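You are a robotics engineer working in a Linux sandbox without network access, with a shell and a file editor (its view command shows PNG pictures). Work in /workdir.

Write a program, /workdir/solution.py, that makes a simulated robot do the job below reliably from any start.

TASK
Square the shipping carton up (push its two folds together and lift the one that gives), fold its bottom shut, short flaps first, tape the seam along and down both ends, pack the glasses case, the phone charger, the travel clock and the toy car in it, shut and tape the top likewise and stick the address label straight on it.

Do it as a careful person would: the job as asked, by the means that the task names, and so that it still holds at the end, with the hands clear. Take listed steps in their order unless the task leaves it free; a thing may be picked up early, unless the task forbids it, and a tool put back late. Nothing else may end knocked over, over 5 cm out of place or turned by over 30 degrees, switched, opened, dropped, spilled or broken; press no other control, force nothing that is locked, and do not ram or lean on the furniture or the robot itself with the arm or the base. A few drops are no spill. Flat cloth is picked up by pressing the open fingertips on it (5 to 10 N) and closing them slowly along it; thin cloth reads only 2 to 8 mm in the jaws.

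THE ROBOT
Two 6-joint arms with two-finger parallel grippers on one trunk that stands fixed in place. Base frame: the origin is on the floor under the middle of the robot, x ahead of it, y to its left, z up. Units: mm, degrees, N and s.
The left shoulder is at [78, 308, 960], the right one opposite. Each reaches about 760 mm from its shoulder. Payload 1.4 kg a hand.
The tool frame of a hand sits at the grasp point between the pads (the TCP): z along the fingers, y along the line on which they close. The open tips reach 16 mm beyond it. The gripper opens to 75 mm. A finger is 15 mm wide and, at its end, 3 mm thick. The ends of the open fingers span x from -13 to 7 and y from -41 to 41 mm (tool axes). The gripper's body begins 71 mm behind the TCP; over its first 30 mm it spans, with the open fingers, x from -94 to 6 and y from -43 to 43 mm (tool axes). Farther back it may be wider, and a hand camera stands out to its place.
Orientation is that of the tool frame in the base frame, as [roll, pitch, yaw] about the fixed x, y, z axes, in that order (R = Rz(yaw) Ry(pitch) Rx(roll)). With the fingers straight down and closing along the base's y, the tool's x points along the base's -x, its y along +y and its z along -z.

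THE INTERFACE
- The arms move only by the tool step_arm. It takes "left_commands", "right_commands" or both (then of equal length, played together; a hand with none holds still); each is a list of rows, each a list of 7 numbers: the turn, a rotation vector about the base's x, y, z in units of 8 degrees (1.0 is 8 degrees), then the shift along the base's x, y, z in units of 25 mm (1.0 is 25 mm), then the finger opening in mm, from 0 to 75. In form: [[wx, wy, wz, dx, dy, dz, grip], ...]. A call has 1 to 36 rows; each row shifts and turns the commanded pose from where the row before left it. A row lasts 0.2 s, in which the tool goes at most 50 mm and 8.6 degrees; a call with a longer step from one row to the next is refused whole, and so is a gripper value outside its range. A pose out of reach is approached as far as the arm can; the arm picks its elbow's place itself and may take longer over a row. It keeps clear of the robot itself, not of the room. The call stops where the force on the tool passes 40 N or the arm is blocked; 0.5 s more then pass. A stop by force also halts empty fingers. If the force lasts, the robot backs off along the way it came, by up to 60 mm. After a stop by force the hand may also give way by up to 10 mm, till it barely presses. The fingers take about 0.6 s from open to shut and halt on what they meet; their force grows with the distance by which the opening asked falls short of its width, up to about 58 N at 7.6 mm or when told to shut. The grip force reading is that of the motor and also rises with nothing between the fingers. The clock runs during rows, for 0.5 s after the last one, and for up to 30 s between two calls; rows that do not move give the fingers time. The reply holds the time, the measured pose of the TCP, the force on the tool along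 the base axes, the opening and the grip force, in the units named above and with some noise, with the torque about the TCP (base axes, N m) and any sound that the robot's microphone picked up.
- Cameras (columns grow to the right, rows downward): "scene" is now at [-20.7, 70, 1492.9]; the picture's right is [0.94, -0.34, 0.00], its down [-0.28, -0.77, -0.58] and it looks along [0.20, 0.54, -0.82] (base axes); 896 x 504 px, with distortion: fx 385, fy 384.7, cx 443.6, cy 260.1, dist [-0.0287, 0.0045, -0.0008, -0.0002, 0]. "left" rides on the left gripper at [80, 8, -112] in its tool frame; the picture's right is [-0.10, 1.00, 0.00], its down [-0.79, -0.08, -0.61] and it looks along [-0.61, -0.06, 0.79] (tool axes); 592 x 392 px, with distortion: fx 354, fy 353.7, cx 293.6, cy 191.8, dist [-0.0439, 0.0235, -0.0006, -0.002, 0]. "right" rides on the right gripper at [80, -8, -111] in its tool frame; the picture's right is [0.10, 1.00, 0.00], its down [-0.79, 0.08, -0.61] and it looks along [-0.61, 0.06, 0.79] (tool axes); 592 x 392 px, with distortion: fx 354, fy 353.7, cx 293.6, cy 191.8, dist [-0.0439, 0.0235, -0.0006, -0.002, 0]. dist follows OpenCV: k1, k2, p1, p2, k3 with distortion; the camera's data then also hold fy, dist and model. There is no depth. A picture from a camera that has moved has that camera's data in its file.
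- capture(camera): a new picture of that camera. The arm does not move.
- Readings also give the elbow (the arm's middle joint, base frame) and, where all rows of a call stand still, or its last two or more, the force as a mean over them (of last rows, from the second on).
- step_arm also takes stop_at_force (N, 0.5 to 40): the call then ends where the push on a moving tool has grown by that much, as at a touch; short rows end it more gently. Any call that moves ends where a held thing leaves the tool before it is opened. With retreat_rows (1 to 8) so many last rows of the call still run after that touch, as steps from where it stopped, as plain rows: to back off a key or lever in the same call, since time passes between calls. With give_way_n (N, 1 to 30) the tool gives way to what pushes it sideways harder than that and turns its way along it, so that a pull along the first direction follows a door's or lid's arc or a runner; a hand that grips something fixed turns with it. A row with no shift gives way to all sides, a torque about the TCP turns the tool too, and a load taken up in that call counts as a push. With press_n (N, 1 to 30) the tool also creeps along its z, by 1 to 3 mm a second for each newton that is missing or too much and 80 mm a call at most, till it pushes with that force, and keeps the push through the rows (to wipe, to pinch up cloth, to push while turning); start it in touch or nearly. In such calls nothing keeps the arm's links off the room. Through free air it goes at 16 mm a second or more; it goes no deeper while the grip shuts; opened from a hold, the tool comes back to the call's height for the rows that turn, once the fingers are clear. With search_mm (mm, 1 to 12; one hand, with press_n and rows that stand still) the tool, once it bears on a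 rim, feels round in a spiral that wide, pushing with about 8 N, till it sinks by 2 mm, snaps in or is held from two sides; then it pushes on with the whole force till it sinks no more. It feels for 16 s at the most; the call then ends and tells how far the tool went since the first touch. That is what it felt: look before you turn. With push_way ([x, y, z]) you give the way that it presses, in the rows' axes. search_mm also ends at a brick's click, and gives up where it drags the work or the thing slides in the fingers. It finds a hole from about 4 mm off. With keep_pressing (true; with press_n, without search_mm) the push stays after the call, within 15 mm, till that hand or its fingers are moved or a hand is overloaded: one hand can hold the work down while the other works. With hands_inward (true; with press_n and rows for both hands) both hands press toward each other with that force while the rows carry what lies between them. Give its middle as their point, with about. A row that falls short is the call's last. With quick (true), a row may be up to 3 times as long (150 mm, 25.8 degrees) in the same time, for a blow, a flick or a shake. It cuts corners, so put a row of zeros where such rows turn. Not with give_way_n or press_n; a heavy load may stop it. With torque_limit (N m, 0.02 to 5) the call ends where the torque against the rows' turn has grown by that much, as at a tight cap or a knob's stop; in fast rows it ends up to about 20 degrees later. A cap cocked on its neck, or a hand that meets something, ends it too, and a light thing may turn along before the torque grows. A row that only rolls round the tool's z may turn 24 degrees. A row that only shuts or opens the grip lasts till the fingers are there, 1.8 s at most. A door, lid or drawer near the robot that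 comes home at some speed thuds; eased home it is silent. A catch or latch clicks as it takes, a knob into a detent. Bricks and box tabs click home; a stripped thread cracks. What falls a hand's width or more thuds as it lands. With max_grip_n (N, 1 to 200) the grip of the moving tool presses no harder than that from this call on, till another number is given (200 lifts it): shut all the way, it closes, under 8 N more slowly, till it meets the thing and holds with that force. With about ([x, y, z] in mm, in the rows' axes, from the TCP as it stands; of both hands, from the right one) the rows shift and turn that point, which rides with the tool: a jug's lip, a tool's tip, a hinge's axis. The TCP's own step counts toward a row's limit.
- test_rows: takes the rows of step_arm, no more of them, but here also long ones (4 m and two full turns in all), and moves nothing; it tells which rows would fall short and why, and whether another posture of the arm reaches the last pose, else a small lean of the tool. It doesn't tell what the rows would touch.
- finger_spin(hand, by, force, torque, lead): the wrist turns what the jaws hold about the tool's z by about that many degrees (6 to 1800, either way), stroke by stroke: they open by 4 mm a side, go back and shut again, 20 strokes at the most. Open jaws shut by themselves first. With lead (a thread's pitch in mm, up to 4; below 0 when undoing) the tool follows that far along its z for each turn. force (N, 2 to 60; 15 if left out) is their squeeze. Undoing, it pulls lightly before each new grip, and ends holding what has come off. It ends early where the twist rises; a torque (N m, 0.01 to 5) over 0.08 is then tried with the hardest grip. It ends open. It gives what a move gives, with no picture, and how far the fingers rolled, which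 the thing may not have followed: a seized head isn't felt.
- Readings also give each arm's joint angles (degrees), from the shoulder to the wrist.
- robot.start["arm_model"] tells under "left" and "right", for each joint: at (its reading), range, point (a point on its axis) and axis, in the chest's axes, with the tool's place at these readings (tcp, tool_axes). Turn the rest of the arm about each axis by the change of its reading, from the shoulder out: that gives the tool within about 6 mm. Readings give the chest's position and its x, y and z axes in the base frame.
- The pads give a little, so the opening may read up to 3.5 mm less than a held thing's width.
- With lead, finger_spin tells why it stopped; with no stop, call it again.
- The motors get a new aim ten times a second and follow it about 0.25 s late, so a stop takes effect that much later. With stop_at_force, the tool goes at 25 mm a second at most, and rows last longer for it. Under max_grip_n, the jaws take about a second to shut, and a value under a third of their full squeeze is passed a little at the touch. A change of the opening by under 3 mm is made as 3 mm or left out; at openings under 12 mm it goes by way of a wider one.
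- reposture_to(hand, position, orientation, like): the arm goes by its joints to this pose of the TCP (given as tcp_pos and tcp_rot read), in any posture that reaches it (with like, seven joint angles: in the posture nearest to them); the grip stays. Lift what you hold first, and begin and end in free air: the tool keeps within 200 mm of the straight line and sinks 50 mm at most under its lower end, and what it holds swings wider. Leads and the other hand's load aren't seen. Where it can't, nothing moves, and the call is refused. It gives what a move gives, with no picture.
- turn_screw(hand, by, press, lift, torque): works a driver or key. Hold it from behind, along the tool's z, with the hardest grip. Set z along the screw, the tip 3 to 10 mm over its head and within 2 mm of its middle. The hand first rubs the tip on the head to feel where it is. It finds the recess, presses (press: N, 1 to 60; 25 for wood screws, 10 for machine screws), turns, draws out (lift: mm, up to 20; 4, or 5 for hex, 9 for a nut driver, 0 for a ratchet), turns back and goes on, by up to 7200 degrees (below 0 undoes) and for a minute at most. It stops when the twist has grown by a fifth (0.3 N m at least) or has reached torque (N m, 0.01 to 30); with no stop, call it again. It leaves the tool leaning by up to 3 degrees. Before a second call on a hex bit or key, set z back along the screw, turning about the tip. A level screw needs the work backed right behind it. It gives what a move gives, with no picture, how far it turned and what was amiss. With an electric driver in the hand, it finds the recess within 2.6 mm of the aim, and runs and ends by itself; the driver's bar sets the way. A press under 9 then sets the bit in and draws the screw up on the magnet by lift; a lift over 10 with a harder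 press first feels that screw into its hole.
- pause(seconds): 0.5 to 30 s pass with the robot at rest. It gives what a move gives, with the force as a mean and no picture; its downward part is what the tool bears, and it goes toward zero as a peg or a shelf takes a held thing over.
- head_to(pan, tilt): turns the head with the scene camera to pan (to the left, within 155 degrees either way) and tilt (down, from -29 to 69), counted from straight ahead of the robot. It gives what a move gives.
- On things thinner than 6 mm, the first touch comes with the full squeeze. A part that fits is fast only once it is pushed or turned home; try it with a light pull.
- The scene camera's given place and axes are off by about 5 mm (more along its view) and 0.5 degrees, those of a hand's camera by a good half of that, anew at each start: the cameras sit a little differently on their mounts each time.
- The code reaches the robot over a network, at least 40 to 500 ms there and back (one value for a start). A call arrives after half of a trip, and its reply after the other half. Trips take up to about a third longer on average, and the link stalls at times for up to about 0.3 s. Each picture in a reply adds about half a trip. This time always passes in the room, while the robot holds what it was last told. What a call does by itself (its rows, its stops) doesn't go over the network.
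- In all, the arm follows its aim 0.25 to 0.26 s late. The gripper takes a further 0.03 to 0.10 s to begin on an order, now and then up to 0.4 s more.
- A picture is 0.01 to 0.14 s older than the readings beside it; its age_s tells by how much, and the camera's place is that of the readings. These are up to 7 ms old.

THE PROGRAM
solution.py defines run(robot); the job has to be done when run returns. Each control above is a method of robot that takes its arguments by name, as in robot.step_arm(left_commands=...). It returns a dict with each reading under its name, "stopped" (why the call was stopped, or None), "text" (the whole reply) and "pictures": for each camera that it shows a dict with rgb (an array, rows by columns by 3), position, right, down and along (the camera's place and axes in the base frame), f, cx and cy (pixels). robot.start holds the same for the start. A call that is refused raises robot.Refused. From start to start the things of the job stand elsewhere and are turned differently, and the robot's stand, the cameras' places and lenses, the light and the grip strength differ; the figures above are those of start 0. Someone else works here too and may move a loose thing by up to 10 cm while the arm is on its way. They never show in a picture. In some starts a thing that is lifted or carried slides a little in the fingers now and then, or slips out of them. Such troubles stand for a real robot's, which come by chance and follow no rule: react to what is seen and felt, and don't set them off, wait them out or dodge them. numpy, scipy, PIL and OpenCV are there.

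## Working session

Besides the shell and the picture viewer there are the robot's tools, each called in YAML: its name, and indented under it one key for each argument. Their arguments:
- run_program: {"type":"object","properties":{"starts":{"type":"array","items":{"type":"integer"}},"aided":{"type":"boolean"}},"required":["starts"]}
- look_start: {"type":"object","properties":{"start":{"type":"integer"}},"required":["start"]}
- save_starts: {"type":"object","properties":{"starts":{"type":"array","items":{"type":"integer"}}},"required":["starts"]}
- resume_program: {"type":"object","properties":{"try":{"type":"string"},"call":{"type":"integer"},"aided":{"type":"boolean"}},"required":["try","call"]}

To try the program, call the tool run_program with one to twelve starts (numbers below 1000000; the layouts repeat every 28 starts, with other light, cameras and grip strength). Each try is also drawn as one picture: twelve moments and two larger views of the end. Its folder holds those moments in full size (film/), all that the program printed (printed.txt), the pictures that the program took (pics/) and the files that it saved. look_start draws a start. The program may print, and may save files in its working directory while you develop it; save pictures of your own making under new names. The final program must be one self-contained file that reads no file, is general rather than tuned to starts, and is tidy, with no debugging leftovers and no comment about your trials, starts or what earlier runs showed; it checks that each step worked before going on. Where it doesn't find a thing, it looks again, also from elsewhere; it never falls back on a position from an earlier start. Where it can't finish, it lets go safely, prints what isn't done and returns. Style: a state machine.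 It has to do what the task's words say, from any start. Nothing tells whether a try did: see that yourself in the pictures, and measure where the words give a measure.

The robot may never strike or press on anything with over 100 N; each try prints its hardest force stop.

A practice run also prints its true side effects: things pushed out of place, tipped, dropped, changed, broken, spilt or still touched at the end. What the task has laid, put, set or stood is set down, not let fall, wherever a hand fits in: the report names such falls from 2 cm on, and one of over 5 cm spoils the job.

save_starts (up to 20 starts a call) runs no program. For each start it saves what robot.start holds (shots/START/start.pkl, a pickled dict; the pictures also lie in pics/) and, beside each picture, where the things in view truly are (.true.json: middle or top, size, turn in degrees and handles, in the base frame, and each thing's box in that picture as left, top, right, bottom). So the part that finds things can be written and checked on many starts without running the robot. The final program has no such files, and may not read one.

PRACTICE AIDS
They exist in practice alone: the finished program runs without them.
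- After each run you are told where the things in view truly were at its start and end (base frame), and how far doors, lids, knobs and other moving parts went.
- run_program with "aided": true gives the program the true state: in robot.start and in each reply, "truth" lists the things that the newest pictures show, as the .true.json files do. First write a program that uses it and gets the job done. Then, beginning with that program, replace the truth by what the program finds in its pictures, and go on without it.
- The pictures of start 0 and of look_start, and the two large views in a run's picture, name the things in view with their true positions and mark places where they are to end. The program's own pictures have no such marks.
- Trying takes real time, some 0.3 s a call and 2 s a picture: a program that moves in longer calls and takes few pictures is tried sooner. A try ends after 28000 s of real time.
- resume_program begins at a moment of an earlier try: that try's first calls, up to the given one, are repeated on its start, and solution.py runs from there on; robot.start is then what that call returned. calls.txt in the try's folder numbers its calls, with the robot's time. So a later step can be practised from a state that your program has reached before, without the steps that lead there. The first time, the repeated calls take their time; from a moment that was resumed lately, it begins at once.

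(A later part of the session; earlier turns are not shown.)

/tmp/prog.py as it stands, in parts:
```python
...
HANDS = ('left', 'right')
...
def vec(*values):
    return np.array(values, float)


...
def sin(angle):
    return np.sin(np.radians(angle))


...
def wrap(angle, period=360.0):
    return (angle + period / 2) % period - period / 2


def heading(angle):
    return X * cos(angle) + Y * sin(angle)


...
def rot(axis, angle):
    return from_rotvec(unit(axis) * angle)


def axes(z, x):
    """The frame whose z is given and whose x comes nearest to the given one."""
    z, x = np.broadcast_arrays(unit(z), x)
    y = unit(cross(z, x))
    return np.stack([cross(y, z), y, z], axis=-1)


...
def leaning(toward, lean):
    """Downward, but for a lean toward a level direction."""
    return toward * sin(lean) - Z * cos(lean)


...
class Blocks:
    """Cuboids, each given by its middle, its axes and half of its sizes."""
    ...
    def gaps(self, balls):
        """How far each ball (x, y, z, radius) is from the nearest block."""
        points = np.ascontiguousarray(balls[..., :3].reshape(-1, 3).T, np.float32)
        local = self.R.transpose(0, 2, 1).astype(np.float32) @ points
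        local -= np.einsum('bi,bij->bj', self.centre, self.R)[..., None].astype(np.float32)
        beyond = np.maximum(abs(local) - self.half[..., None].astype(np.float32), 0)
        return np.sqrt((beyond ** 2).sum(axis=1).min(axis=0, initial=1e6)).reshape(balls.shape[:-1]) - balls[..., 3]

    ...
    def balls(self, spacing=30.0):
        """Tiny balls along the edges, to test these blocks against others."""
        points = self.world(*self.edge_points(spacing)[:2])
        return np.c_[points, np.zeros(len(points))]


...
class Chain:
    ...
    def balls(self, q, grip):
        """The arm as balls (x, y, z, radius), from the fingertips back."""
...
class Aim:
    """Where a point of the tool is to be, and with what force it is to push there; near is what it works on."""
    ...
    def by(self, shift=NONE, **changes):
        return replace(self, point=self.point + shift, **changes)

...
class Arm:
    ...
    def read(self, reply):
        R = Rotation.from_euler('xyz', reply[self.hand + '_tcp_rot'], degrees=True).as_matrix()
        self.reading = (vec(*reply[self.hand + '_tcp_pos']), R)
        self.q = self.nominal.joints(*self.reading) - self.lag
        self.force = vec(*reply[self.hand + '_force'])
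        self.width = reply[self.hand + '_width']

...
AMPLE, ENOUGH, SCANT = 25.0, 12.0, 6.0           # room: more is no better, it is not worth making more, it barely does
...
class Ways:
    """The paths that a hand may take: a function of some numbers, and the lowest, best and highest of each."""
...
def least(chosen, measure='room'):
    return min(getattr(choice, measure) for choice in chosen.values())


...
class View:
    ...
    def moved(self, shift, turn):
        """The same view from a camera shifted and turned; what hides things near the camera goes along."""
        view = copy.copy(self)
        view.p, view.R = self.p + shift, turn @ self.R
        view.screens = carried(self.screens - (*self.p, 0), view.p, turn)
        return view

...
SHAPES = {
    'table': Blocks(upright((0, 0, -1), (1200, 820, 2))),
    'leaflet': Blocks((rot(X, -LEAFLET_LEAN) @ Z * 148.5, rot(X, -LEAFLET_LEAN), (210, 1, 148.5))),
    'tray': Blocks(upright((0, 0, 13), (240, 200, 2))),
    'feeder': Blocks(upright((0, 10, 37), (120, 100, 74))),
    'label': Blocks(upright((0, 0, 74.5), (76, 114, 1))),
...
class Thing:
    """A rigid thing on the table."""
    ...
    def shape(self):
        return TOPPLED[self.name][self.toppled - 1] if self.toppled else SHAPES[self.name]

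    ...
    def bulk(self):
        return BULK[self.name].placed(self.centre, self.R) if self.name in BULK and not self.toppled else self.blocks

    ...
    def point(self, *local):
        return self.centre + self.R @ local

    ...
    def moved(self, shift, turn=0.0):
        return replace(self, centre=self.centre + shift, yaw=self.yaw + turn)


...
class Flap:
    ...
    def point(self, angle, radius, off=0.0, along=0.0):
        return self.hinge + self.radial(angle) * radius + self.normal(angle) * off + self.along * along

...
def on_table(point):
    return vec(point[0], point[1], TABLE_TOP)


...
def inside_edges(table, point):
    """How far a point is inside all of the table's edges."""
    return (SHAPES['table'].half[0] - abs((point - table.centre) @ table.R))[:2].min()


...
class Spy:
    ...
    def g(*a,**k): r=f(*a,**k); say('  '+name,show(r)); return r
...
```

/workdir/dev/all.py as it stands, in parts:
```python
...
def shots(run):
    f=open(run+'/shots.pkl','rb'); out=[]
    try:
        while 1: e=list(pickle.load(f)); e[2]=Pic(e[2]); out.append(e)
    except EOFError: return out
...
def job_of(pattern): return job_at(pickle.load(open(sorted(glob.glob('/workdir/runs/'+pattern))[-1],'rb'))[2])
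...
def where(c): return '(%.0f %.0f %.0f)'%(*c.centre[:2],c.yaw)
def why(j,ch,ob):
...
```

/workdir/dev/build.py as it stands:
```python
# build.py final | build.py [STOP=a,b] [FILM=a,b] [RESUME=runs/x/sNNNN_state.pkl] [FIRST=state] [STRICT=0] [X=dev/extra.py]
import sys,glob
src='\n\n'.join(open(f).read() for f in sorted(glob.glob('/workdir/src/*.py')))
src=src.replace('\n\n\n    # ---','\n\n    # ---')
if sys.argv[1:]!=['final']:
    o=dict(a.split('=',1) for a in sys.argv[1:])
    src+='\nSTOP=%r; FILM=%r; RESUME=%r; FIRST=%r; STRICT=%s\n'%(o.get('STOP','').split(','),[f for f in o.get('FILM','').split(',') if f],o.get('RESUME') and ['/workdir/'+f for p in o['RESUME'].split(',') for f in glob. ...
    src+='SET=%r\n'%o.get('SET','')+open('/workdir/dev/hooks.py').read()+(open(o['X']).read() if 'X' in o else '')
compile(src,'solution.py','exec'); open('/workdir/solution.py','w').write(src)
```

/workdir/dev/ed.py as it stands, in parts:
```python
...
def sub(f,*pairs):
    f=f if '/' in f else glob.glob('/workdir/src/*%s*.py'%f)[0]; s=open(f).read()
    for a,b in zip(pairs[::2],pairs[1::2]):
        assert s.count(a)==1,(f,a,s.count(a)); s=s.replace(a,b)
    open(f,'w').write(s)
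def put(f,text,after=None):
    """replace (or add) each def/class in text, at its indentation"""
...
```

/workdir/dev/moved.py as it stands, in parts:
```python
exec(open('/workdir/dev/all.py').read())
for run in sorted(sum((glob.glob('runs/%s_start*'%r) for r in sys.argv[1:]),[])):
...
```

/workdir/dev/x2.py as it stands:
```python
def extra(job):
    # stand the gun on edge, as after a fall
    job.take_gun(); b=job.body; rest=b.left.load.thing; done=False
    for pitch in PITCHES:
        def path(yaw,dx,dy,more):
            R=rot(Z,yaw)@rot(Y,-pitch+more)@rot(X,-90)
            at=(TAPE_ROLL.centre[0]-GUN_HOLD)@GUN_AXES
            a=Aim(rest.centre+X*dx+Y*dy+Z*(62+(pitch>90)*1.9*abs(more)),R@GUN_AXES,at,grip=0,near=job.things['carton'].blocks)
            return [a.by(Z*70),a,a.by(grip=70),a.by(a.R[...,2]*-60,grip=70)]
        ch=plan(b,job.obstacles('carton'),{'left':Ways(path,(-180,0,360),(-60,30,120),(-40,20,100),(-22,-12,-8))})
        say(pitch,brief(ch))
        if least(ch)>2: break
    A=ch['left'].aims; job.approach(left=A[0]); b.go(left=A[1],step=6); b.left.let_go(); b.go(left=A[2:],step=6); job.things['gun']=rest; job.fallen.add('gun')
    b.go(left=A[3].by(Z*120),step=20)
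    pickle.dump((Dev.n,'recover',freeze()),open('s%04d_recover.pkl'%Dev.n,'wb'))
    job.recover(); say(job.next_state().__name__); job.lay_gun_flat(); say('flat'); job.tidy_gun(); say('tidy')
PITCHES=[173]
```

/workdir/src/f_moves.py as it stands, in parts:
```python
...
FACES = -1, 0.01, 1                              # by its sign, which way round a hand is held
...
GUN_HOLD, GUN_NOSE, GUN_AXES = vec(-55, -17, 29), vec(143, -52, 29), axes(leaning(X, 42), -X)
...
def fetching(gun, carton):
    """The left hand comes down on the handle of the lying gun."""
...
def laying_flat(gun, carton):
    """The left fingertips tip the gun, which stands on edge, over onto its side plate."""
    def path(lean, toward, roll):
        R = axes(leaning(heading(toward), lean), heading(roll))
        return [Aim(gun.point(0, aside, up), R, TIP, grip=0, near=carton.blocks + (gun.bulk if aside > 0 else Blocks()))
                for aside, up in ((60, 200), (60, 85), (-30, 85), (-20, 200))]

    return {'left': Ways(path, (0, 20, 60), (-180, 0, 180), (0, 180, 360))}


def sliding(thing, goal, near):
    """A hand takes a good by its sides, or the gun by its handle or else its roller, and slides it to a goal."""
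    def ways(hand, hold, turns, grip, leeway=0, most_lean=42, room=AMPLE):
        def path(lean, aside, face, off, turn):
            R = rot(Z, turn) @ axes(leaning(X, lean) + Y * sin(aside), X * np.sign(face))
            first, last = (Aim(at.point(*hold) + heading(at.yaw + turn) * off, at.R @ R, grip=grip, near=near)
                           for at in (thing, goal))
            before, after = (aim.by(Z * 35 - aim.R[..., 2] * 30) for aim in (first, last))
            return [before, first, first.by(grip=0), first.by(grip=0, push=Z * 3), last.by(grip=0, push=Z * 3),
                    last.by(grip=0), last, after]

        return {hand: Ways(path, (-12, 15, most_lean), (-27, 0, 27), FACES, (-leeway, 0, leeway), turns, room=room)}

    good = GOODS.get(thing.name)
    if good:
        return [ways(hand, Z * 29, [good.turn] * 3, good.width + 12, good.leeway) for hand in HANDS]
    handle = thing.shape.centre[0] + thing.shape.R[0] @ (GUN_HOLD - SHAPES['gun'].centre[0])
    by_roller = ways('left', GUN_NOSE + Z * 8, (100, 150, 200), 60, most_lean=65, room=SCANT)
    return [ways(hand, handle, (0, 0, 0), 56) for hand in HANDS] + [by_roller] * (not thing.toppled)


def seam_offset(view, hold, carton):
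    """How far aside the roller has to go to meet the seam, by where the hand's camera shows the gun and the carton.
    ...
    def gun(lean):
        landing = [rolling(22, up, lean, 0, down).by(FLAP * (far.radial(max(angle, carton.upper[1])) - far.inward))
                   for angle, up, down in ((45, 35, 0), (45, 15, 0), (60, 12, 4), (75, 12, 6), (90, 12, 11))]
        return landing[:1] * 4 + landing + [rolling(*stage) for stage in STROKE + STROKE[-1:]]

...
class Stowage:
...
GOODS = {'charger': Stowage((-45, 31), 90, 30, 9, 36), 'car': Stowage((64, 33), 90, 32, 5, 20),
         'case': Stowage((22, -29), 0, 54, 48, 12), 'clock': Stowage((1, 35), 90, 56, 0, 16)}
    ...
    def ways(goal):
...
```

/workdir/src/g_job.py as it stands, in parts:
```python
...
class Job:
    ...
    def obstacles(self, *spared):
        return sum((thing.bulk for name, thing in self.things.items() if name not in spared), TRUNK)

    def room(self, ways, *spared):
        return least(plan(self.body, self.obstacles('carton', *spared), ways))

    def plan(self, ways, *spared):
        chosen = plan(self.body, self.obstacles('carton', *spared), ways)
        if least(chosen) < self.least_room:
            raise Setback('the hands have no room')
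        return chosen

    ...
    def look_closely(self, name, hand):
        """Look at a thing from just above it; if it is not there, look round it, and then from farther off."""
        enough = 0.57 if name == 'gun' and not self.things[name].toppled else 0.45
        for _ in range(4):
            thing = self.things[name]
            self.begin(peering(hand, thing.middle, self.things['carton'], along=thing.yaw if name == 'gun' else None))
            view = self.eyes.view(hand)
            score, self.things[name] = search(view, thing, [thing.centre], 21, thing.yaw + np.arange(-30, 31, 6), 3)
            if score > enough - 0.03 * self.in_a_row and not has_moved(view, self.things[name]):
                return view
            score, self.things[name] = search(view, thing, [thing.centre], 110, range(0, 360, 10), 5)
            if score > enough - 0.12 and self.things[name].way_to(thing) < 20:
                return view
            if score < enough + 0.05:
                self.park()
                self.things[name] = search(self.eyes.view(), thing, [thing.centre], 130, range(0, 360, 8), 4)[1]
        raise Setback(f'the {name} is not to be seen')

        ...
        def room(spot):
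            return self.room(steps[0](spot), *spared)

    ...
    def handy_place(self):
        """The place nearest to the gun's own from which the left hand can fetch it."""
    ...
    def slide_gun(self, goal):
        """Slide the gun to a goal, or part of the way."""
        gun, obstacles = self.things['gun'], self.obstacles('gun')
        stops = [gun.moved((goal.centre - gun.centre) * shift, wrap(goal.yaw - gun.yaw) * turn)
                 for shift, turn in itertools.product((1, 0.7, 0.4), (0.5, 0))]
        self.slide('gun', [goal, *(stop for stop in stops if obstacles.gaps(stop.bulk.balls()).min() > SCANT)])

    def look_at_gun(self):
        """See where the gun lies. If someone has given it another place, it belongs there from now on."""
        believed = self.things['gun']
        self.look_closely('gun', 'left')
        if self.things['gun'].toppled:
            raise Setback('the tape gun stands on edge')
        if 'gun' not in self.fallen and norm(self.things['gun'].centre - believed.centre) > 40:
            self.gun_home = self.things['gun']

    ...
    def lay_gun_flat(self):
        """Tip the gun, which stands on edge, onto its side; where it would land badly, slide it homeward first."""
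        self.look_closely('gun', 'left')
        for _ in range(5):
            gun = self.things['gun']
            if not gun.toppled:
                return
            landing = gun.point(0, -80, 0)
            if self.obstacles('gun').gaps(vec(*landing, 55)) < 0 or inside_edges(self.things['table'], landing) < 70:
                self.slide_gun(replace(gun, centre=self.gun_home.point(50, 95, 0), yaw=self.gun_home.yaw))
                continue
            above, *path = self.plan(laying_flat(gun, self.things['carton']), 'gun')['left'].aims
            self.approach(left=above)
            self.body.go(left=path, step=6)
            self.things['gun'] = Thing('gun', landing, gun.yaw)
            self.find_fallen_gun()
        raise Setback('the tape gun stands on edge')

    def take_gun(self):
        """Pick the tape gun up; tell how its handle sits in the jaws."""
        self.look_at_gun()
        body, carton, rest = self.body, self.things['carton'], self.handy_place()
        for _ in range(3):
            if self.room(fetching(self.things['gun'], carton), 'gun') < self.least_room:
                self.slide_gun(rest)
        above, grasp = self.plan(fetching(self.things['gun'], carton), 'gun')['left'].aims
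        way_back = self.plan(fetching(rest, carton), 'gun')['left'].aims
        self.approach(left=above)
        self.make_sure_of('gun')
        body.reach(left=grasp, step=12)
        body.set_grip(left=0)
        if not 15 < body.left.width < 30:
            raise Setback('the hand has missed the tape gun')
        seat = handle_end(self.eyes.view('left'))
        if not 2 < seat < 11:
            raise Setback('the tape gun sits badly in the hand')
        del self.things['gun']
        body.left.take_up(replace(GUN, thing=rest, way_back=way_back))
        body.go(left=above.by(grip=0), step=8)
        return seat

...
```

```bash
cd /workdir && grep -v "seen\|reco \|back " runs/121_start129/log.txt | cut -c1-170 | tail -26; cat > /tmp/t6.py <<'E'
exec(open('/workdir/dev/all.py').read())
j=job_of('121_start129/s0258*'); gun=j.things['gun']; print(where(gun),gun.toppled)
goal=replace(gun, centre=j.gun_home.point(50, 95, 0), yaw=j.gun_home.yaw)
beside = j.things.keys() & {'carton', 'tray', *GOODS}; near=sum((j.things[o].bulk for o in beside),Blocks()); ob=j.obstacles('gun',*beside)
for shift, turn in [(1,1),*itertools.product((1, 0.7, 0.4), (0.5, 0))]:
    stop=gun.moved((goal.centre - gun.centre) * shift, wrap(goal.yaw - gun.yaw) * turn)
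    print(shift,turn,'%.0f'%j.obstacles('gun').gaps(stop.bulk.balls()).min(),*[why(j,plan(j.body,ob,[w]),ob) for w in sliding(gun,stop,near)])
E
python3 /tmp/t6.py
```

```text
resumed 242 recover 0.3
== recover 242 t 0 cpu 0.4
  found 253 gun 0.58 [689.9  28.7] 66
  found 255 gun 0.65 [649.1  60.2] 96
== lay_gun_flat 255 t 620.7 cpu 10.2
  plan l 25/21 [ 17  -8  32 284]
  found 258 gun 0.46 [-4.2  1.3] 7
SETBACK the hands have no room ['lay_gun_flat', 'slide_gun', 'slide', 'g', 'plan']
== recover 258 t 629.9 cpu 10.7
  found 268 gun 0.58 [683.9  27.8] 70
  found 270 gun 0.46 [ 672.8 -130.6] 142
== tape 270 t 656.0 cpu 20.6
SETBACK the hands have no room ['tape', 'take_gun', 'look_at_gun', 'look_closely', 'begin', 'g', 'plan']
== recover 270 t 656.0 cpu 21.2
  found 280 gun 0.57 [691.8  29.2] 65
  found 282 gun 0.58 [647.1  65.2] 97
== lay_gun_flat 282 t 684.4 cpu 31.2
  plan l 25/21 [ 16 -12  33 278]
  found 288 gun 0.45 [ 1.2 -2.3] 1
SETBACK the hands have no room ['lay_gun_flat', 'slide_gun', 'slide', 'g', 'plan']
(645 62 103) 2
1 1 117 l[ -5 -27   0   0   0] -33:hi5@0 -32:lo2@1 8:ob30@7 r[40  8  1  0  0] -146:lo2@4 -11:ob36@4 -8:hi3@0
1 0.5 77 l[ -5 -27   0   0   0] -33:hi5@0 -32:lo2@1 r[41 -7 -1  0  0] -93:lo2@4
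1 0 73 l[ -5 -27   0   0   0] -33:hi5@0 -32:lo2@1 r[ 42 -23   0   0   0] -88:lo2@4 -0:hi5@4
0.7 0.5 35 l[ -5 -27   0   0   0] -33:hi5@0 -32:lo2@1 r[ 38 -19  -1   0   0] -55:lo2@4
0.7 0 53 l[ -5 -27   0   0   0] -33:hi5@0 -32:lo2@1 r[ 32 -27   1   0   0] -55:lo2@4 19:hi5@4
0.4 0.5 13 l[ -5 -27   0   0   0] -33:hi5@0 -32:lo2@1 -1:near27@4 r[ 36 -24  -1   0   0] -11:lo2@1 -2:near18@7
0.4 0 39 l[ -5 -27   0   0   0] -33:hi5@0 -32:lo2@1 24:near27@7 r[ 35 -26  -1   0   0] -30:lo2@4
```

```bash
cd /workdir && sed -i 's/^PITCHES=.*/PITCHES=[21]/; s/(-60,30,120),(-40,20,100),(-22,-12,-8)/(-100,0,100),(20,70,140),(-25,-12,-4)/' dev/x2.py && python3 dev/build.py RESUME='118_start129/s0224*' STOP=tape X=dev/x2.py
```

```text
(no output)
```

resume_program:
  try: "118_start129"
  call: 224
  aided: true

```text
start 129: the program ran to its end; ended at 584 s after 14 calls; force stops 0; side effects: lp gun is still touched; picture: runs/122_start129/film.png
truly, at the start (base frame, mm): shipping carton middle [499.0, 9.0, 742.0], turned -78.0 degrees; glasses case middle [363.0, -372.0, 762.0], turned 3.0 degrees; shipping carton inside top [455.0, -1.0, 818.0], turned -78.0 degrees; phone charger middle [288.0, -465.0, 758.0], turned -3.0 degrees; travel clock middle [363.0, -466.0, 772.0], turned 6.0 degrees; toy car middle [441.0, -465.0, 763.0], turned 4.0 degrees; address label middle [574.0, -423.0, 815.0], turned -84.0 degrees; lost property tray middle [364.0, -418.0, 747.0], turned 1.0 degrees; shipping carton left bottom flap middle [409.0, 25.0, 748.0], turned to 0.0 degrees (shut 90.0, open 0.0); shipping carton front bottom flap middle [412.0, -10.0, 742.0], turned to 0.0 degrees (shut 90.0, open 0.0); shipping carton left wall middle [492.0, 43.0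, 748.0], turned to 2.0 degrees (shut 90.0, open 0.0); shipping carton back bottom flap middle [443.0, -156.0, 751.0], turned to 0.0 degrees (shut 90.0, open 0.0); label feeder middle [600.0, -420.0, 777.0], turned -84.0 degrees; shipping carton right bottom flap middle [454.0, -190.0, 744.0], turned to -0.0 degrees (shut 90.0, open 0.0); shipping carton left top flap middle [575.0, 61.0, 748.0], turned to 0.0 degrees (shut 90.0, open 0.0); shipping carton back wall middle [530.0, -138.0, 751.0], turned to 178.0 degrees (shut 90.0, open 0.0)
truly, at the end (base frame, mm): shipping carton middle [379.0, -11.0, 866.0], turned -44.0 degrees; glasses case middle [363.0, -372.0, 762.0], turned 3.0 degrees; shipping carton inside top [432.0, 44.0, 911.0], turned -44.0 degrees; phone charger middle [288.0, -465.0, 758.0], turned -3.0 degrees; travel clock middle [363.0, -466.0, 772.0], turned 6.0 degrees; toy car middle [441.0, -465.0, 763.0], turned 4.0 degrees; address label middle [574.0, -423.0, 815.0], turned -84.0 degrees; red tape gun middle [730.0, 328.0, 919.0], turned 75.0 degrees; shipping carton back wall middle [490.0, 95.0, 866.0], turned to 92.6 degrees (shut 90.0, open 0.0); shipping carton back top flap middle [489.0, 94.0, 778.0], turned to 0.6 degrees (shut 90.0, open 0.0); carton leaflet middle [795.0, -42.0, 873.0], turned -87.0 degrees; shipping carton back bottom flap middle [463.0, 67.0, 917.0], turned to 90.3 degrees (shut 90.0, open 0.0); shipping carton right bottom flap middle [488.0, -8.0, 912.0], turned to 92.5 degrees (shut 90.0, open 0.0); shipping carton left bottom flap middle [380.0, 92.0, 912.0], turned to 92.4 degrees (shut 90.0, open 0.0); shipping carton left wall middle [354.0, 119.0, 866.0], turned to 87.4 degrees (shut 90.0, open 0.0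); shipping carton left top flap middle [354.0, 119.0, 782.0], turned to -0.0 degrees (shut 90.0, open 0.0)
truly, parts that move: shipping carton left bottom flap turns from 90 (shut) to 0 (open) degrees: 0 at the start, 0 to 92.4 on the way, 92.4 at the end; shipping carton front bottom flap turns from 90 (shut) to 0 (open) degrees: 0 at the start, 0 to 90.4 on the way, 90.4 at the end; shipping carton left wall turns from 90 (shut) to 0 (open) degrees: 2 at the start, 2 to 87.4 on the way, 87.4 at the end; shipping carton back bottom flap turns from 90 (shut) to 0 (open) degrees: 0 at the start, 0 to 90.3 on the way, 90.3 at the end; shipping carton right bottom flap turns from 90 (shut) to 0 (open) degrees: -0 at the start, -0 to 92.5 on the way, 92.5 at the end; shipping carton left top flap turns from 90 (shut) to 0 (open) degrees: 0 at the start, 0 to 0 on the way, -0 at the end; shipping carton back wall turns from 90 (shut) to 0 (open) degrees: 178 at the start, 92.6 to 178 on the way, 92.6 at the end; shipping carton front top flap turns from 90 (shut) to 0 (open) degrees: 2 at the start, 2 to 2 on the way, 2 at the end
extra failed the arm was stopped (out of reach)
```

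```bash
cd /workdir && grep -v "seen\|reco \|back " runs/122_start129/log.txt | cut -c1-170 | grep -v "^ *File\|\^\^" | tail -42
```

```text
resumed 224 tape 0.3
== stop tape 224 0
  plan l 25/25 [  0   0 -94 280]
  found 227 gun 0.82 [ 0.2 -3.3] -0
  plan l 25/25 [ 0 60]
  plan l 25/25 [ 0 60]
233 take l 3,-1,2 p0 w60 lbf=92 rbf=92 C=379,-11,866/-44/90
235 set_ l -1,1,-1 p0 w22 lbf=92 rbf=92 C=379,-11,866/-44/90
  handle 7.2
237 take l 1,0,1 p0 w22 lbf=92 rbf=92 C=379,-11,866/-44/90
21 l -121/-121 [114  87 118 -25]
  >> 238 left hand out of reach, approached as far as the arm can: row 18 (row 18: joint 4 at its end (1 is at the shoulder); short by 39.0 mm and 2.0 degrees)
    self.follow(route, **movers)
    self.go(step=48, turn=8.4, **{hand: [*map(self.arms[hand].posture, lines[hand][marks]), goal.by(grip=None)]
                                  for hand, goal in goals.items()})
    raise Setback(f'the arm was stopped ({stopped})')
<run_path>.Setback: the arm was stopped (out of reach)
```

```bash
cd /workdir && sed -i 's/^PITCHES=.*/PITCHES=[173]/; s/(-100,0,100),(20,70,140),(-25,-12,-4)/(0,60,110),(80,120,150),(-24,-21,-19)/; s/    A=ch\[/    assert least(ch)>0\n    A=ch[/' dev/x2.py && python3 dev/build.py RESUME='118_start129/s0224*' STOP=tape X=dev/x2.py
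```

```text
(no output)
```

resume_program:
  try: "118_start129"
  call: 224
  aided: true

```text
start 129: the program ran to its end; ended at 623 s after 33 calls; force stops 0; side effects: none; picture: runs/123_start129/film.png
truly, at the start (base frame, mm): shipping carton middle [499.0, 9.0, 742.0], turned -78.0 degrees; glasses case middle [363.0, -372.0, 762.0], turned 3.0 degrees; shipping carton inside top [455.0, -1.0, 818.0], turned -78.0 degrees; phone charger middle [288.0, -465.0, 758.0], turned -3.0 degrees; travel clock middle [363.0, -466.0, 772.0], turned 6.0 degrees; toy car middle [441.0, -465.0, 763.0], turned 4.0 degrees; address label middle [574.0, -423.0, 815.0], turned -84.0 degrees; lost property tray middle [364.0, -418.0, 747.0], turned 1.0 degrees; shipping carton left bottom flap middle [409.0, 25.0, 748.0], turned to 0.0 degrees (shut 90.0, open 0.0); shipping carton front bottom flap middle [412.0, -10.0, 742.0], turned to 0.0 degrees (shut 90.0, open 0.0); shipping carton left wall middle [492.0, 43.0, 748.0], turned to 2.0 degrees (shut 90.0, open 0.0); shipping carton back bottom flap middle [443.0, -156.0, 751.0], turned to 0.0 degrees (shut 90.0, open 0.0); label feeder middle [600.0, -420.0, 777.0], turned -84.0 degrees; shipping carton right bottom flap middle [454.0, -190.0, 744.0], turned to -0.0 degrees (shut 90.0, open 0.0); shipping carton left top flap middle [575.0, 61.0, 748.0], turned to 0.0 degrees (shut 90.0, open 0.0); shipping carton back wall middle [530.0, -138.0, 751.0], turned to 178.0 degrees (shut 90.0, open 0.0)
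truly, at the end (base frame, mm): shipping carton middle [379.0, -11.0, 866.0], turned -44.0 degrees; glasses case middle [363.0, -372.0, 762.0], turned 3.0 degrees; shipping carton inside top [432.0, 44.0, 911.0], turned -44.0 degrees; phone charger middle [288.0, -465.0, 758.0], turned -3.0 degrees; travel clock middle [363.0, -466.0, 772.0], turned 6.0 degrees; toy car middle [441.0, -465.0, 763.0], turned 4.0 degrees; address label middle [574.0, -423.0, 815.0], turned -84.0 degrees; red tape gun middle [844.0, 392.0, 789.0], turned -178.0 degrees; shipping carton back wall middle [490.0, 95.0, 866.0], turned to 92.6 degrees (shut 90.0, open 0.0); shipping carton back bottom flap middle [463.0, 67.0, 917.0], turned to 90.3 degrees (shut 90.0, open 0.0); shipping carton left bottom flap middle [380.0, 92.0, 912.0], turned to 92.4 degrees (shut 90.0, open 0.0); shipping carton left wall middle [354.0, 119.0, 866.0], turned to 87.4 degrees (shut 90.0, open 0.0); shipping carton right bottom flap middle [488.0, -8.0, 912.0], turned to 92.5 degrees (shut 90.0, open 0.0); shipping carton front bottom flap middle [405.0, 16.0, 917.0], turned to 90.4 degrees (shut 90.0, open 0.0)
truly, parts that move: shipping carton left bottom flap turns from 90 (shut) to 0 (open) degrees: 0 at the start, 0 to 92.4 on the way, 92.4 at the end; shipping carton front bottom flap turns from 90 (shut) to 0 (open) degrees: 0 at the start, 0 to 90.4 on the way, 90.4 at the end; shipping carton left wall turns from 90 (shut) to 0 (open) degrees: 2 at the start, 2 to 87.4 on the way, 87.4 at the end; shipping carton back bottom flap turns from 90 (shut) to 0 (open) degrees: 0 at the start, 0 to 90.3 on the way, 90.3 at the end; shipping carton right bottom flap turns from 90 (shut) to 0 (open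) degrees: -0 at the start, -0 to 92.5 on the way, 92.5 at the end; shipping carton left top flap turns from 90 (shut) to 0 (open) degrees: 0 at the start, 0 to 0 on the way, -0 at the end; shipping carton back wall turns from 90 (shut) to 0 (open) degrees: 178 at the start, 92.6 to 178 on the way, 92.6 at the end; shipping carton front top flap turns from 90 (shut) to 0 (open) degrees: 2 at the start, 2 to 2 on the way, 2 at the end
extra failed the hands have no room
```

```bash
cd /workdir && grep -v "seen\|reco \|back " runs/123_start129/log.txt | cut -c1-170 | sed 's/lbf.*\/90//' | grep -v "^ *File\|\^\^" | tail -n +10
```

```text
240 take l 1,-1,3 p0 w22 
173 l 25/22 [173  89 122 -22]
244 extr l -2,1,-3 p0 w22  R[ -47  426 -167] b75 y37
245 extr l 1,-1,-9 p0 w70 
246 extr l -1,-2,-6 p0 w70 
  found 255 gun 0.65 [805.5 391.6] 182
  found 257 gun 0.73 [807.3 398.9] 182
lay_gun_flat
y", line 2023, in look_closely
    self.begin(peering(hand, thing.middle, self.things['carton'], along=thing.yaw if name == 'gun' else None))
    paths = {hand: choice.aims for hand, choice in self.plan(ways).items()}
    def g(*a,**k): r=f(*a,**k); say('  '+name,show(r)); return r
    raise Setback('the hands have no room')
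<run_path>.Setback: the hands have no room
```

```bash
cd /workdir && python3 - <<'E'
exec(open('/workdir/dev/ed.py').read())
sub('g_job','''        self.look_closely('gun', 'left')
        for _ in range(5):
''','''        for _ in range(5):
''')
sub('f_moves',"(0, 20, 60), (-180, 0, 180), (0, 180, 360))}","(0, 20, 85), (-180, 0, 180), (0, 180, 360))}")
E
cat > /tmp/t6.py <<'E'
exec(open('/workdir/dev/all.py').read())
j=job_of('123_start129/s024*'); g=j.things['gun']=Thing('gun',on_table((807,399)),182,toppled=1)
ob=j.obstacles('carton','gun'); print(why(j,plan(j.body,ob,laying_flat(g,j.things['carton'])),ob)); landing=g.point(0,-80,0); print(landing,inside_edges(j.things['table'], landing),j.obstacles('gun').gaps(vec(*landing, 55)))
E
python3 /tmp/t6.py;  python3 dev/build.py RESUME='123_start129/s024*' STOP=tip_over STRICT=3
```

```text
l[ 76  30 333] 24:ob15@2
[804.2 479.  740. ] 4.413903440521381 -50.58612060546875
```

```bash
cd /workdir && python3 - <<'E'
exec(open('/workdir/dev/ed.py').read())
sub('f_moves',"""    by_roller = ways('left', GUN_NOSE + Z * 8, (100, 150, 200), 60, most_lean=65, room=SCANT)
    return [ways(hand, handle, (0, 0, 0), 56) for hand in HANDS] + [by_roller] * (not thing.toppled)
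""","""    roller = (thing.shape.centre[-1], [180] * 3, 75) if thing.toppled else (GUN_NOSE + Z * 8, (100, 150, 200), 60)
    return [*(ways(hand, handle, (0, 0, 0), 56) for hand in HANDS), ways('left', *roller, most_lean=70, room=SCANT)]
""")
E
awk 'length>120' src/*.py; python3 dev/build.py RESUME='123_start129/s024*' STOP=tip_over STRICT=3
```

```text
(no output)
```

resume_program:
  try: "123_start129"
  call: 246
  aided: true

```text
start 129: the program ran to its end; ended at 1000 s after 131 calls; force stops 0; side effects: none; picture: runs/124_start129/film.png
truly, at the start (base frame, mm): shipping carton middle [499.0, 9.0, 742.0], turned -78.0 degrees; glasses case middle [363.0, -372.0, 762.0], turned 3.0 degrees; shipping carton inside top [455.0, -1.0, 818.0], turned -78.0 degrees; phone charger middle [288.0, -465.0, 758.0], turned -3.0 degrees; travel clock middle [363.0, -466.0, 772.0], turned 6.0 degrees; toy car middle [441.0, -465.0, 763.0], turned 4.0 degrees; address label middle [574.0, -423.0, 815.0], turned -84.0 degrees; lost property tray middle [364.0, -418.0, 747.0], turned 1.0 degrees; shipping carton left bottom flap middle [409.0, 25.0, 748.0], turned to 0.0 degrees (shut 90.0, open 0.0); shipping carton front bottom flap middle [412.0, -10.0, 742.0], turned to 0.0 degrees (shut 90.0, open 0.0); shipping carton left wall middle [492.0, 43.0, 748.0], turned to 2.0 degrees (shut 90.0, open 0.0); shipping carton back bottom flap middle [443.0, -156.0, 751.0], turned to 0.0 degrees (shut 90.0, open 0.0); label feeder middle [600.0, -420.0, 777.0], turned -84.0 degrees; shipping carton right bottom flap middle [454.0, -190.0, 744.0], turned to -0.0 degrees (shut 90.0, open 0.0); shipping carton left top flap middle [575.0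, 61.0, 748.0], turned to 0.0 degrees (shut 90.0, open 0.0); shipping carton back wall middle [530.0, -138.0, 751.0], turned to 178.0 degrees (shut 90.0, open 0.0)
truly, at the end (base frame, mm): shipping carton middle [450.0, -59.0, 866.0], turned -50.0 degrees; glasses case middle [363.0, -372.0, 762.0], turned 3.0 degrees; shipping carton inside top [509.0, -10.0, 911.0], turned -50.0 degrees; phone charger middle [288.0, -465.0, 758.0], turned -3.0 degrees; travel clock middle [363.0, -466.0, 772.0], turned 6.0 degrees; toy car middle [441.0, -465.0, 763.0], turned 4.0 degrees; address label middle [574.0, -423.0, 815.0], turned -84.0 degrees; red tape gun middle [642.0, 443.0, 769.0], turned 145.0 degrees; shipping carton back wall middle [572.0, 35.0, 866.0], turned to 92.6 degrees (shut 90.0, open 0.0); shipping carton left wall middle [440.0, 74.0, 866.0], turned to 87.4 degrees (shut 90.0, open 0.0); shipping carton left bottom flap middle [463.0, 43.0, 912.0], turned to 92.4 degrees (shut 90.0, open 0.0); shipping carton back bottom flap middle [543.0, 10.0, 917.0], turned to 90.3 degrees (shut 90.0, open 0.0); shipping carton left top flap middle [440.0, 74.0, 782.0], turned to -0.0 degrees (shut 90.0, open 0.0)
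truly, parts that move: shipping carton left bottom flap turns from 90 (shut) to 0 (open) degrees: 0 at the start, 0 to 92.4 on the way, 92.4 at the end; shipping carton front bottom flap turns from 90 (shut) to 0 (open) degrees: 0 at the start, 0 to 90.4 on the way, 90.4 at the end; shipping carton left wall turns from 90 (shut) to 0 (open) degrees: 2 at the start, 2 to 87.4 on the way, 87.4 at the end; shipping carton back bottom flap turns from 90 (shut) to 0 (open) degrees: 0 at the start, 0 to 90.3 on the way, 90.3 at the end; shipping carton right bottom flap turns from 90 (shut) to 0 (open) degrees: -0 at the start, -0 to 92.5 on the way, 92.5 at the end; shipping carton left top flap turns from 90 (shut) to 0 (open) degrees: 0 at the start, 0 to 0 on the way, -0 at the end; shipping carton back wall turns from 90 (shut) to 0 (open) degrees: 178 at the start, 92.6 to 178 on the way, 92.6 at the end; shipping carton front top flap turns from 90 (shut) to 0 (open) degrees: 2 at the start, 1.1 to 2 on the way, 1.1 at the end
291 tape the tape gun stands on edge
348 lay_gun_flat the tape gun stands on edge
377 tape the hands have no room
```

```bash
cd /workdir && grep -v "seen\|reco \|back " runs/124_start129/log.txt | cut -c1-170 | sed 's/lbf.*\/90//' | grep -v "^ *File\|\^\^" | head -50
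```

```text
resumed 246 recover 0.3
== recover 246 t 0 cpu 0.3
  restate l [ 2. -1.  3.] False
  found 256 gun 0.66 [820.9 394.1] 184
  found 258 gun 0.73 [826.  402.5] 184
== lay_gun_flat 258 t 623.0 cpu 11.5
  plan l 6/2 [ 54   2   0   0 180]
264 slid l 0,1,-1 p0 w75 
  plan l 25/24 [ 13   0  84 275]
  found 266 gun 0.69 [-8.  -2.6] -1
  plan l 25/25 [ 21  -2 165]
270 lay_ l 2,2,7 p0 w0 
  found 273 gun 0.58 [560.8 416.1] 231
  found 275 gun 0.60 [594.  423.5] 154
== tape 275 t 695.0 cpu 23.2
  plan l 25/25 [  4  -1  72 276]
  found 282 gun 0.59 [  5.7 -12.8] 11
  found 282 gun 0.54 [-31.6  -5.8] 193
  found 285 gun 0.55 [-29.3  -9.1] 13
  plan l 25/25 [  6  -2  75 281]
  found 291 gun 0.70 [1.2 6. ] -0
SETBACK the tape gun stands on edge ['tape', 'take_gun', 'look_at_gun']
== recover 291 t 733.1 cpu 32.9
  restate l [ 1. -1.  2.] False
  found 301 gun 0.59 [563.7 415.3] 238
  found 303 gun 0.68 [559.2 422.1] 167
== lay_gun_flat 303 t 759.1 cpu 44.1
  plan l 6/6 [ 14  -1   0   0 180]
308 slid l 0,1,-3 p0 w75 
  plan l 25/25 [  5   4  70 274]
  found 310 gun 0.61 [4.5 3.8] 2
  plan l 6/6 [ 14  -1   0   0 180]
317 slid l 1,3,0 p0 w75 
  plan l 25/25 [  6   1  72 275]
  found 323 gun 0.68 [5.4 3.2] -0
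  plan l 6/6 [ 14  -1   0   0 180]
330 slid l 1,0,1 p0 w75 
  plan l 25/25 [  6   1  71 275]
  found 333 gun 0.71 [2.1 2.8] 0
  plan l 6/6 [ 14  -1   0   0 180]
337 slid l 1,1,-1 p0 w75 
  plan l 25/25 [  6   1  71 275]
  found 339 gun 0.57 [ 0.9 -5.3] -3
  plan l 25/25 [ 24   2 181]
343 lay_ l 0,3,2 p0 w0 
  found 346 gun 0.71 [637.  444.3] 146
  found 348 gun 0.77 [636.9 451.1] 146
SETBACK the tape gun stands on edge ['lay_gun_flat']
== recover 348 t 903.1 cpu 57.8
  found 358 gun 0.70 [636.8 443.8] 146
```

```bash
cd /workdir && python3 - <<'E'
exec(open('/workdir/dev/all.py').read())
S=shots('runs/124_start129'); last=None
for e in S:
    g=[t for t in e[4] or [] if 'gun' in t['name']]
    if g and g[0]['centre']!=last: last=g[0]['centre']; b=e[3]['job']['things'].get('gun'); print(e[0],e[1],{k:v for k,v in g[0].items() if k in('centre','yaw','tilt')},b and (where(b),b.toppled))
j=job_of('124_start129/s03[56]*tape*'); gun=j.things['gun']; print(where(gun),gun.toppled,where(j.gun_home))
goal=j.handy_place()
beside = j.things.keys() & {'carton', 'tray', *GOODS}; near=sum((j.things[o].bulk for o in beside),Blocks()); ob=j.obstacles('gun',*beside)
for shift, turn in [(1,1),*itertools.product((1, 0.7, 0.4), (0.5, 0.25, -.25,0))]:
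    stop=gun.moved((goal.centre - gun.centre) * shift, wrap(goal.yaw - gun.yaw) * turn)
    print(shift,turn,'%.0f'%j.obstacles('gun').gaps(stop.bulk.balls()).min(),*['%.0f'%least(plan(j.body,ob,[w])) for w in sliding(gun,stop,near)])
E
tail -12 runs/124_start129/log.txt | cut -c1-150
```

```text
258 left {'centre': [860.0, 397.0, 789.0], 'yaw': -177.0, 'tilt': 90} ('(821 394 184)', 1)
266 left {'centre': [603.0, 362.0, 789.0], 'yaw': -177.0, 'tilt': 90} ('(571 369 184)', 1)
275 left {'centre': [605.0, 406.0, 789.0], 'yaw': 166.0, 'tilt': 90} ('(561 416 231)', 2)
310 left {'centre': [616.0, 359.0, 789.0], 'yaw': 168.0, 'tilt': 90} ('(571 369 167)', 1)
323 left {'centre': [615.0, 359.0, 789.0], 'yaw': 168.0, 'tilt': 90} ('(571 369 169)', 1)
333 left {'centre': [614.0, 358.0, 789.0], 'yaw': 168.0, 'tilt': 90} ('(571 369 168)', 1)
339 left {'centre': [611.0, 348.0, 789.0], 'yaw': 166.0, 'tilt': 90} ('(571 369 168)', 1)
348 left {'centre': [642.0, 443.0, 769.0], 'yaw': 145.0, 'tilt': 0} ('(637 444 146)', 0)
(636 454 144) 0 (515 277 -4)
1 1 47 -30 -303 -30
1 0.5 13 -30 -303 -28
1 0.25 78 -30 -303 -26
1 -0.25 62 -46 -303 -26
1 0 58 -46 -303 -26
0.7 0.5 35 -30 -303 -36
0.7 0.25 20 -30 -303 -26
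0.7 -0.25 123 -46 -303 -26
0.7 0 59 -46 -303 -26
0.4 0.5 0 -30 -303 -35
0.4 0.25 0 -30 -303 -27
0.4 -0.25 76 -49 -303 -26
0.4 0 2 -46 -303 -26
  found 358 gun 0.70 [636.8 443.8] 146
  found 360 gun 0.82 [636.4 453.8] 144
== tape 360 t 932.0 cpu 67.5
  plan l 25/25 [45  0  0] r 25/20 [ 34 -45   0]
368 lead l 1,-1,2 p0 w74 r -2,2,-1 p0 w74 lbf=92 rbf=92 C=378,-11,866/-44/90
369 lead l 2,-3,5 p11 w75 r -4,4,-1 p11 w75 lbf=92 rbf=92 C=379,-13,867/-43/90
370 lead l 2,-4,6 p0 w74 r -1,1,0 p0 w74 lbf=92 rbf=92 C=450,-59,866/-50/90
  seen 372 (507 -10 -51.7) S c90 [90 90 90 90] -> (508 -11 -49.8) S c87 [90 90 90 90] 0.94 err [-4.  2.  1.] 0.2 
  seen 372 (430 43 -43.9) S c90 [90 90 90 90] -> (462 42 -49.7) S c90 [90 90 90 90] 0.34 err [-46.  51.   1.] 0.3 
  plan l 25/23 [  9   6  71 292]
  found 377 gun 0.77 [ 0.6 -0.6] 1
SETBACK the hands have no room ['tape', 'take_gun', 'slide_gun', 'slide', 'g', 'plan']
```

```bash
cd /workdir && python3 - <<'E'
exec(open('/workdir/dev/ed.py').read())
put('f_moves','''
def sliding(thing, goal, near):
    """A hand takes a good by its sides, or the gun by its handle or else its roller, and slides it to a goal."""
    def ways(hand, hold, turns, grip, leans, leeway=0, room=AMPLE):
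        def path(lean, aside, face, off, turn):
            R = rot(Z, turn) @ axes(leaning(X, lean) + Y * sin(aside), X * np.sign(face))
            first, last = (Aim(at.point(*hold) + heading(at.yaw + turn) * off, at.R @ R, grip=grip, near=near)
                           for at in (thing, goal))
            before, after = (aim.by(Z * 35 - aim.R[..., 2] * 30) for aim in (first, last))
            return [before, first, first.by(grip=0), first.by(grip=0, push=Z * 3), last.by(grip=0, push=Z * 3),
                    last.by(grip=0), last, after]

        return {hand: Ways(path, leans, (-27, 0, 27), FACES, (-leeway, 0, leeway), turns, room=room)}

    good = GOODS.get(thing.name)
    if good:
        return [ways(hand, Z * 29, [good.turn] * 3, good.width + 12, (-12, 15, 42), good.leeway) for hand in HANDS]
    handle = thing.shape.centre[0] + thing.shape.R[0] @ (GUN_HOLD - SHAPES['gun'].centre[0])
    roller = (thing.shape.centre[-1], [180] * 3, 75) if thing.toppled else (GUN_NOSE + Z * 8, (100, 150, 200), 60)
    return [*(ways(hand, handle, (0, 0, 0), 56, (-25, 15, 42)) for hand in HANDS),
            ways('left', *roller, (-40, 15, 70), room=SCANT)]
''')
sub('f_moves',"((60, 200), (60, 85), (-30, 85), (-20, 200))","((60, 200), (60, 92), (-50, 92), (-40, 200))")
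sub('g_job',"self.slide_gun(replace(gun, centre=self.gun_home.point(50, 95, 0), yaw=self.gun_home.yaw))","self.slide_gun(gun.moved(self.gun_home.point(35, 15, 0) - landing))")
exec(open('/workdir/dev/all.py').read())
j=job_of('124_start129/s03[56]*tape*'); gun=j.things['gun']; print(where(gun),gun.toppled,where(j.gun_home))
goal=j.handy_place()
beside = j.things.keys() & {'carton', 'tray', *GOODS}; near=sum((j.things[o].bulk for o in beside),Blocks()); ob=j.obstacles('gun',*beside)
for place in ((636,454),(560,330),(700,300)):
  for yaw in range(0,360,30):
    gun=gun.at(vec(*place,yaw)); out=[]
    for shift, turn in ((1,1),(1,.5),(1,0),(.4,0)):
        stop=gun.moved((goal.centre - gun.centre) * shift, wrap(goal.yaw - gun.yaw) * turn)
        out.append('/'.join('%.0f'%least(plan(j.body,ob,[w])) for w in sliding(gun,stop,near)[::2]))
    print(place,yaw,*out,sep='  ')
E
```

```text
(636 454 144) 0 (515 277 -4)
(636, 454)  0  25/-56  25/-56  25/-56  25/-56
(636, 454)  30  25/-65  25/-56  24/-56  25/-56
(636, 454)  60  25/-62  25/-40  5/-40  25/-40
(636, 454)  90  25/-38  17/-38  18/-27  25/-27
(636, 454)  120  16/-36  3/-20  13/-20  9/-20
(636, 454)  150  -41/-20  4/-20  4/-20  4/-20
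(636, 454)  180  -116/0  -46/-6  -46/0  -46/0
(636, 454)  210  -124/4  -41/6  -41/6  -41/6
(636, 454)  240  -49/6  -28/6  -29/6  -29/6
(636, 454)  270  -20/6  -20/6  -20/6  -20/6
(636, 454)  300  -10/6  0/6  0/6  0/6
(636, 454)  330  19/6  19/6  19/6  19/6
(560, 330)  0  25/6  25/6  25/6  25/6
(560, 330)  30  25/6  25/6  25/6  25/6
(560, 330)  60  25/6  25/6  25/6  25/6
(560, 330)  90  25/6  25/6  25/6  25/6
(560, 330)  120  15/6  19/6  25/6  25/6
(560, 330)  150  -59/6  25/6  25/6  25/6
(560, 330)  180  -120/6  25/6  25/6  25/6
(560, 330)  210  -81/6  25/6  25/6  25/6
(560, 330)  240  -3/6  17/6  25/6  25/6
(560, 330)  270  25/6  25/6  25/6  25/6
(560, 330)  300  25/6  25/6  25/6  25/6
(560, 330)  330  25/6  25/6  25/6  25/6
(700, 300)  0  25/-89  25/-89  25/-89  25/-89
(700, 300)  30  25/-84  25/-69  25/-69  25/-69
(700, 300)  60  25/-90  25/-89  11/-61  25/-61
(700, 300)  90  -19/-59  -19/-46  -19/-29  -19/-29
(700, 300)  120  -10/6  7/6  1/6  5/6
(700, 300)  150  -83/6  -72/6  -72/6  -72/6
(700, 300)  180  -137/-26  -93/6  -93/6  -93/6
(700, 300)  210  -86/6  -64/6  -64/6  -64/6
(700, 300)  240  -1/6  6/6  6/6  6/6
(700, 300)  270  22/6  22/6  22/6  22/6
(700, 300)  300  25/-5  25/-5  25/-4  25/-3
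(700, 300)  330  25/-70  25/-67  25/-49  25/-49
```

```bash
cd /workdir && python3 - <<'E'
exec(open('/workdir/dev/ed.py').read())
sub('g_job','''        for _ in range(3):
            if self.room(fetching(self.things['gun'], carton), 'gun') < self.least_room:
                self.slide_gun(rest)
''','''        for _ in range(4):
            if self.room(fetching(self.things['gun'], carton), 'gun') >= self.least_room:
                break
            self.slide_gun(rest)
''')
E
python3 dev/build.py RESUME='123_start129/s024*,118_start129/s0257*' STOP=tip_over STRICT=4
```

```text
(no output)
```

resume_program:
  try: "118_start129"
  call: 257
  aided: true

```text
start 129: the program ran to its end; ended at 1108 s after 203 calls; force stops 0; side effects: none; picture: runs/125_start129/film.png
truly, at the start (base frame, mm): shipping carton middle [499.0, 9.0, 742.0], turned -78.0 degrees; glasses case middle [363.0, -372.0, 762.0], turned 3.0 degrees; shipping carton inside top [455.0, -1.0, 818.0], turned -78.0 degrees; phone charger middle [288.0, -465.0, 758.0], turned -3.0 degrees; travel clock middle [363.0, -466.0, 772.0], turned 6.0 degrees; toy car middle [441.0, -465.0, 763.0], turned 4.0 degrees; address label middle [574.0, -423.0, 815.0], turned -84.0 degrees; lost property tray middle [364.0, -418.0, 747.0], turned 1.0 degrees; shipping carton left bottom flap middle [409.0, 25.0, 748.0], turned to 0.0 degrees (shut 90.0, open 0.0); shipping carton front bottom flap middle [412.0, -10.0, 742.0], turned to 0.0 degrees (shut 90.0, open 0.0); shipping carton left wall middle [492.0, 43.0, 748.0], turned to 2.0 degrees (shut 90.0, open 0.0); shipping carton back bottom flap middle [443.0, -156.0, 751.0], turned to 0.0 degrees (shut 90.0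, open 0.0); label feeder middle [600.0, -420.0, 777.0], turned -84.0 degrees; shipping carton right bottom flap middle [454.0, -190.0, 744.0], turned to -0.0 degrees (shut 90.0, open 0.0); shipping carton left top flap middle [575.0, 61.0, 748.0], turned to 0.0 degrees (shut 90.0, open 0.0); shipping carton back wall middle [530.0, -138.0, 751.0], turned to 178.0 degrees (shut 90.0, open 0.0)
truly, at the end (base frame, mm): shipping carton middle [444.0, -28.0, 866.0], turned -39.0 degrees; glasses case middle [363.0, -372.0, 762.0], turned 3.0 degrees; shipping carton inside top [492.0, 31.0, 911.0], turned -39.0 degrees; phone charger middle [288.0, -465.0, 758.0], turned -3.0 degrees; travel clock middle [363.0, -466.0, 772.0], turned 6.0 degrees; toy car middle [441.0, -465.0, 763.0], turned 4.0 degrees; address label middle [574.0, -423.0, 815.0], turned -84.0 degrees; red tape gun middle [589.0, 288.0, 769.0], turned -61.0 degrees; shipping carton back wall middle [546.0, 86.0, 866.0], turned to 92.6 degrees (shut 90.0, open 0.0); shipping carton left wall middle [409.0, 101.0, 866.0], turned to 87.4 degrees (shut 90.0, open 0.0); shipping carton left bottom flap middle [437.0, 75.0, 912.0], turned to 92.4 degrees (shut 90.0, open 0.0); shipping carton back bottom flap middle [522.0, 57.0, 917.0], turned to 90.3 degrees (shut 90.0, open 0.0); shipping carton left top flap middle [409.0, 101.0, 782.0], turned to -0.0 degrees (shut 90.0, open 0.0); shipping carton front bottom flap middle [468.0, 2.0, 917.0], turned to 90.4 degrees (shut 90.0, open 0.0); shipping carton right bottom flap middle [553.0, -16.0, 912.0], turned to 92.4 degrees (shut 90.0, open 0.0); shipping carton front top flap middle [444.0, -27.0, 778.0], turned to 1.8 degrees (shut 90.0, open 0.0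)
truly, parts that move: shipping carton left bottom flap turns from 90 (shut) to 0 (open) degrees: 0 at the start, 0 to 92.4 on the way, 92.4 at the end; shipping carton front bottom flap turns from 90 (shut) to 0 (open) degrees: 0 at the start, 0 to 90.4 on the way, 90.4 at the end; shipping carton left wall turns from 90 (shut) to 0 (open) degrees: 2 at the start, 2 to 87.4 on the way, 87.4 at the end; shipping carton back bottom flap turns from 90 (shut) to 0 (open) degrees: 0 at the start, 0 to 90.4 on the way, 90.3 at the end; shipping carton right bottom flap turns from 90 (shut) to 0 (open) degrees: -0 at the start, -0 to 92.5 on the way, 92.4 at the end; shipping carton left top flap turns from 90 (shut) to 0 (open) degrees: 0 at the start, 0 to 0 on the way, -0 at the end; shipping carton back wall turns from 90 (shut) to 0 (open) degrees: 178 at the start, 92.6 to 178 on the way, 92.6 at the end; shipping carton back top flap turns from 90 (shut) to 0 (open) degrees: 1 at the start, 0.7 to 1.1 on the way, 0.7 at the end
315 tape the tape has not stuck all the way
361 tape the tape has not stuck all the way
422 tape the tape has not stuck all the way
460 tape the arm was stopped (stopped in row 17 (left hand)
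```

```bash
cd /workdir && grep -v "seen\|reco \|back \|restate" runs/125_start129/log.txt | cut -c1-170 | sed 's/lbf.*\/90//' | grep -v "^ *File\|\^\^" | head -44
```

```text
resumed 257 recover 155.6
== recover 257 t 0 cpu 0.4
268 put_ l 3,-1,2 p0 w22 
269 put_ l 0,0,0 p0 w60 
== tape 271 t 661.6 cpu 1.0
  plan l 25/25 [  0   0 -94 280]
  found 276 gun 0.81 [ 4.8 -1.4] 0
  plan l 25/25 [ 0 60]
  plan l 25/25 [ 0 60]
283 take l 1,0,2 p0 w60 
285 set_ l 0,0,0 p0 w22 
  handle 6.9
287 take l 2,-1,-1 p0 w22 
  plan l 25/25 [50] r 25/23 [ 78  19 100 156]
  handle 6.9
  plan l 19/19 [48] r 25/23 [ 78  18 103 157]
295 tape r -4,-5,-5 p14 w0  R[28 -7 29] b50 y-1
296 tape l 1,1,2 p0 w22  R[29  7 15] b49 y-1
  >> 298 heard: rip, rip, rip, rip
299 tape l -2,-1,-1 p0 w22  R[-128    0  -26] b57 y-2
  >> 300 heard: snap, rip
300 feel l -3,13,-8 p4 w22  R[-122   12  -40] b53 y0
  feel [-7.2  7.2 -0. ]
  >> 301 heard: rip, snap
302 tape l -3,-2,-2 p0 w22 r -1,-3,-5 p0 w0  R[-149    1   13] b42 y-1
306 put_ l 1,1,1 p0 w22 
307 put_ l 2,0,2 p0 w60 
  tape .#########
  plan l 25/25 [  0   0 180 230]
SETBACK the tape has not stuck all the way ['tape', 'check_tape']
== recover 315 t 763.0 cpu 4.9
== tape 323 t 774.5 cpu 5.2
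  plan l 25/25 [  0   0 -94 280]
  found 326 gun 0.84 [-0.3 -3.1] -0
  plan l 25/25 [ 0 60]
  plan l 25/25 [ 0 60]
329 take l -2,0,-1 p0 w60 
332 set_ l 0,-1,0 p0 w22 
  handle 7.1
334 take l 2,-2,1 p0 w22 
  plan l 22/22 [48] r 25/23 [ 82  18 107 164]
  handle 7.2
  plan l 24/24 [48] r 25/23 [ 82  19 103 160]
343 tape r -1,-2,-4 p14 w0  R[28 -5 31] b49 y0
```

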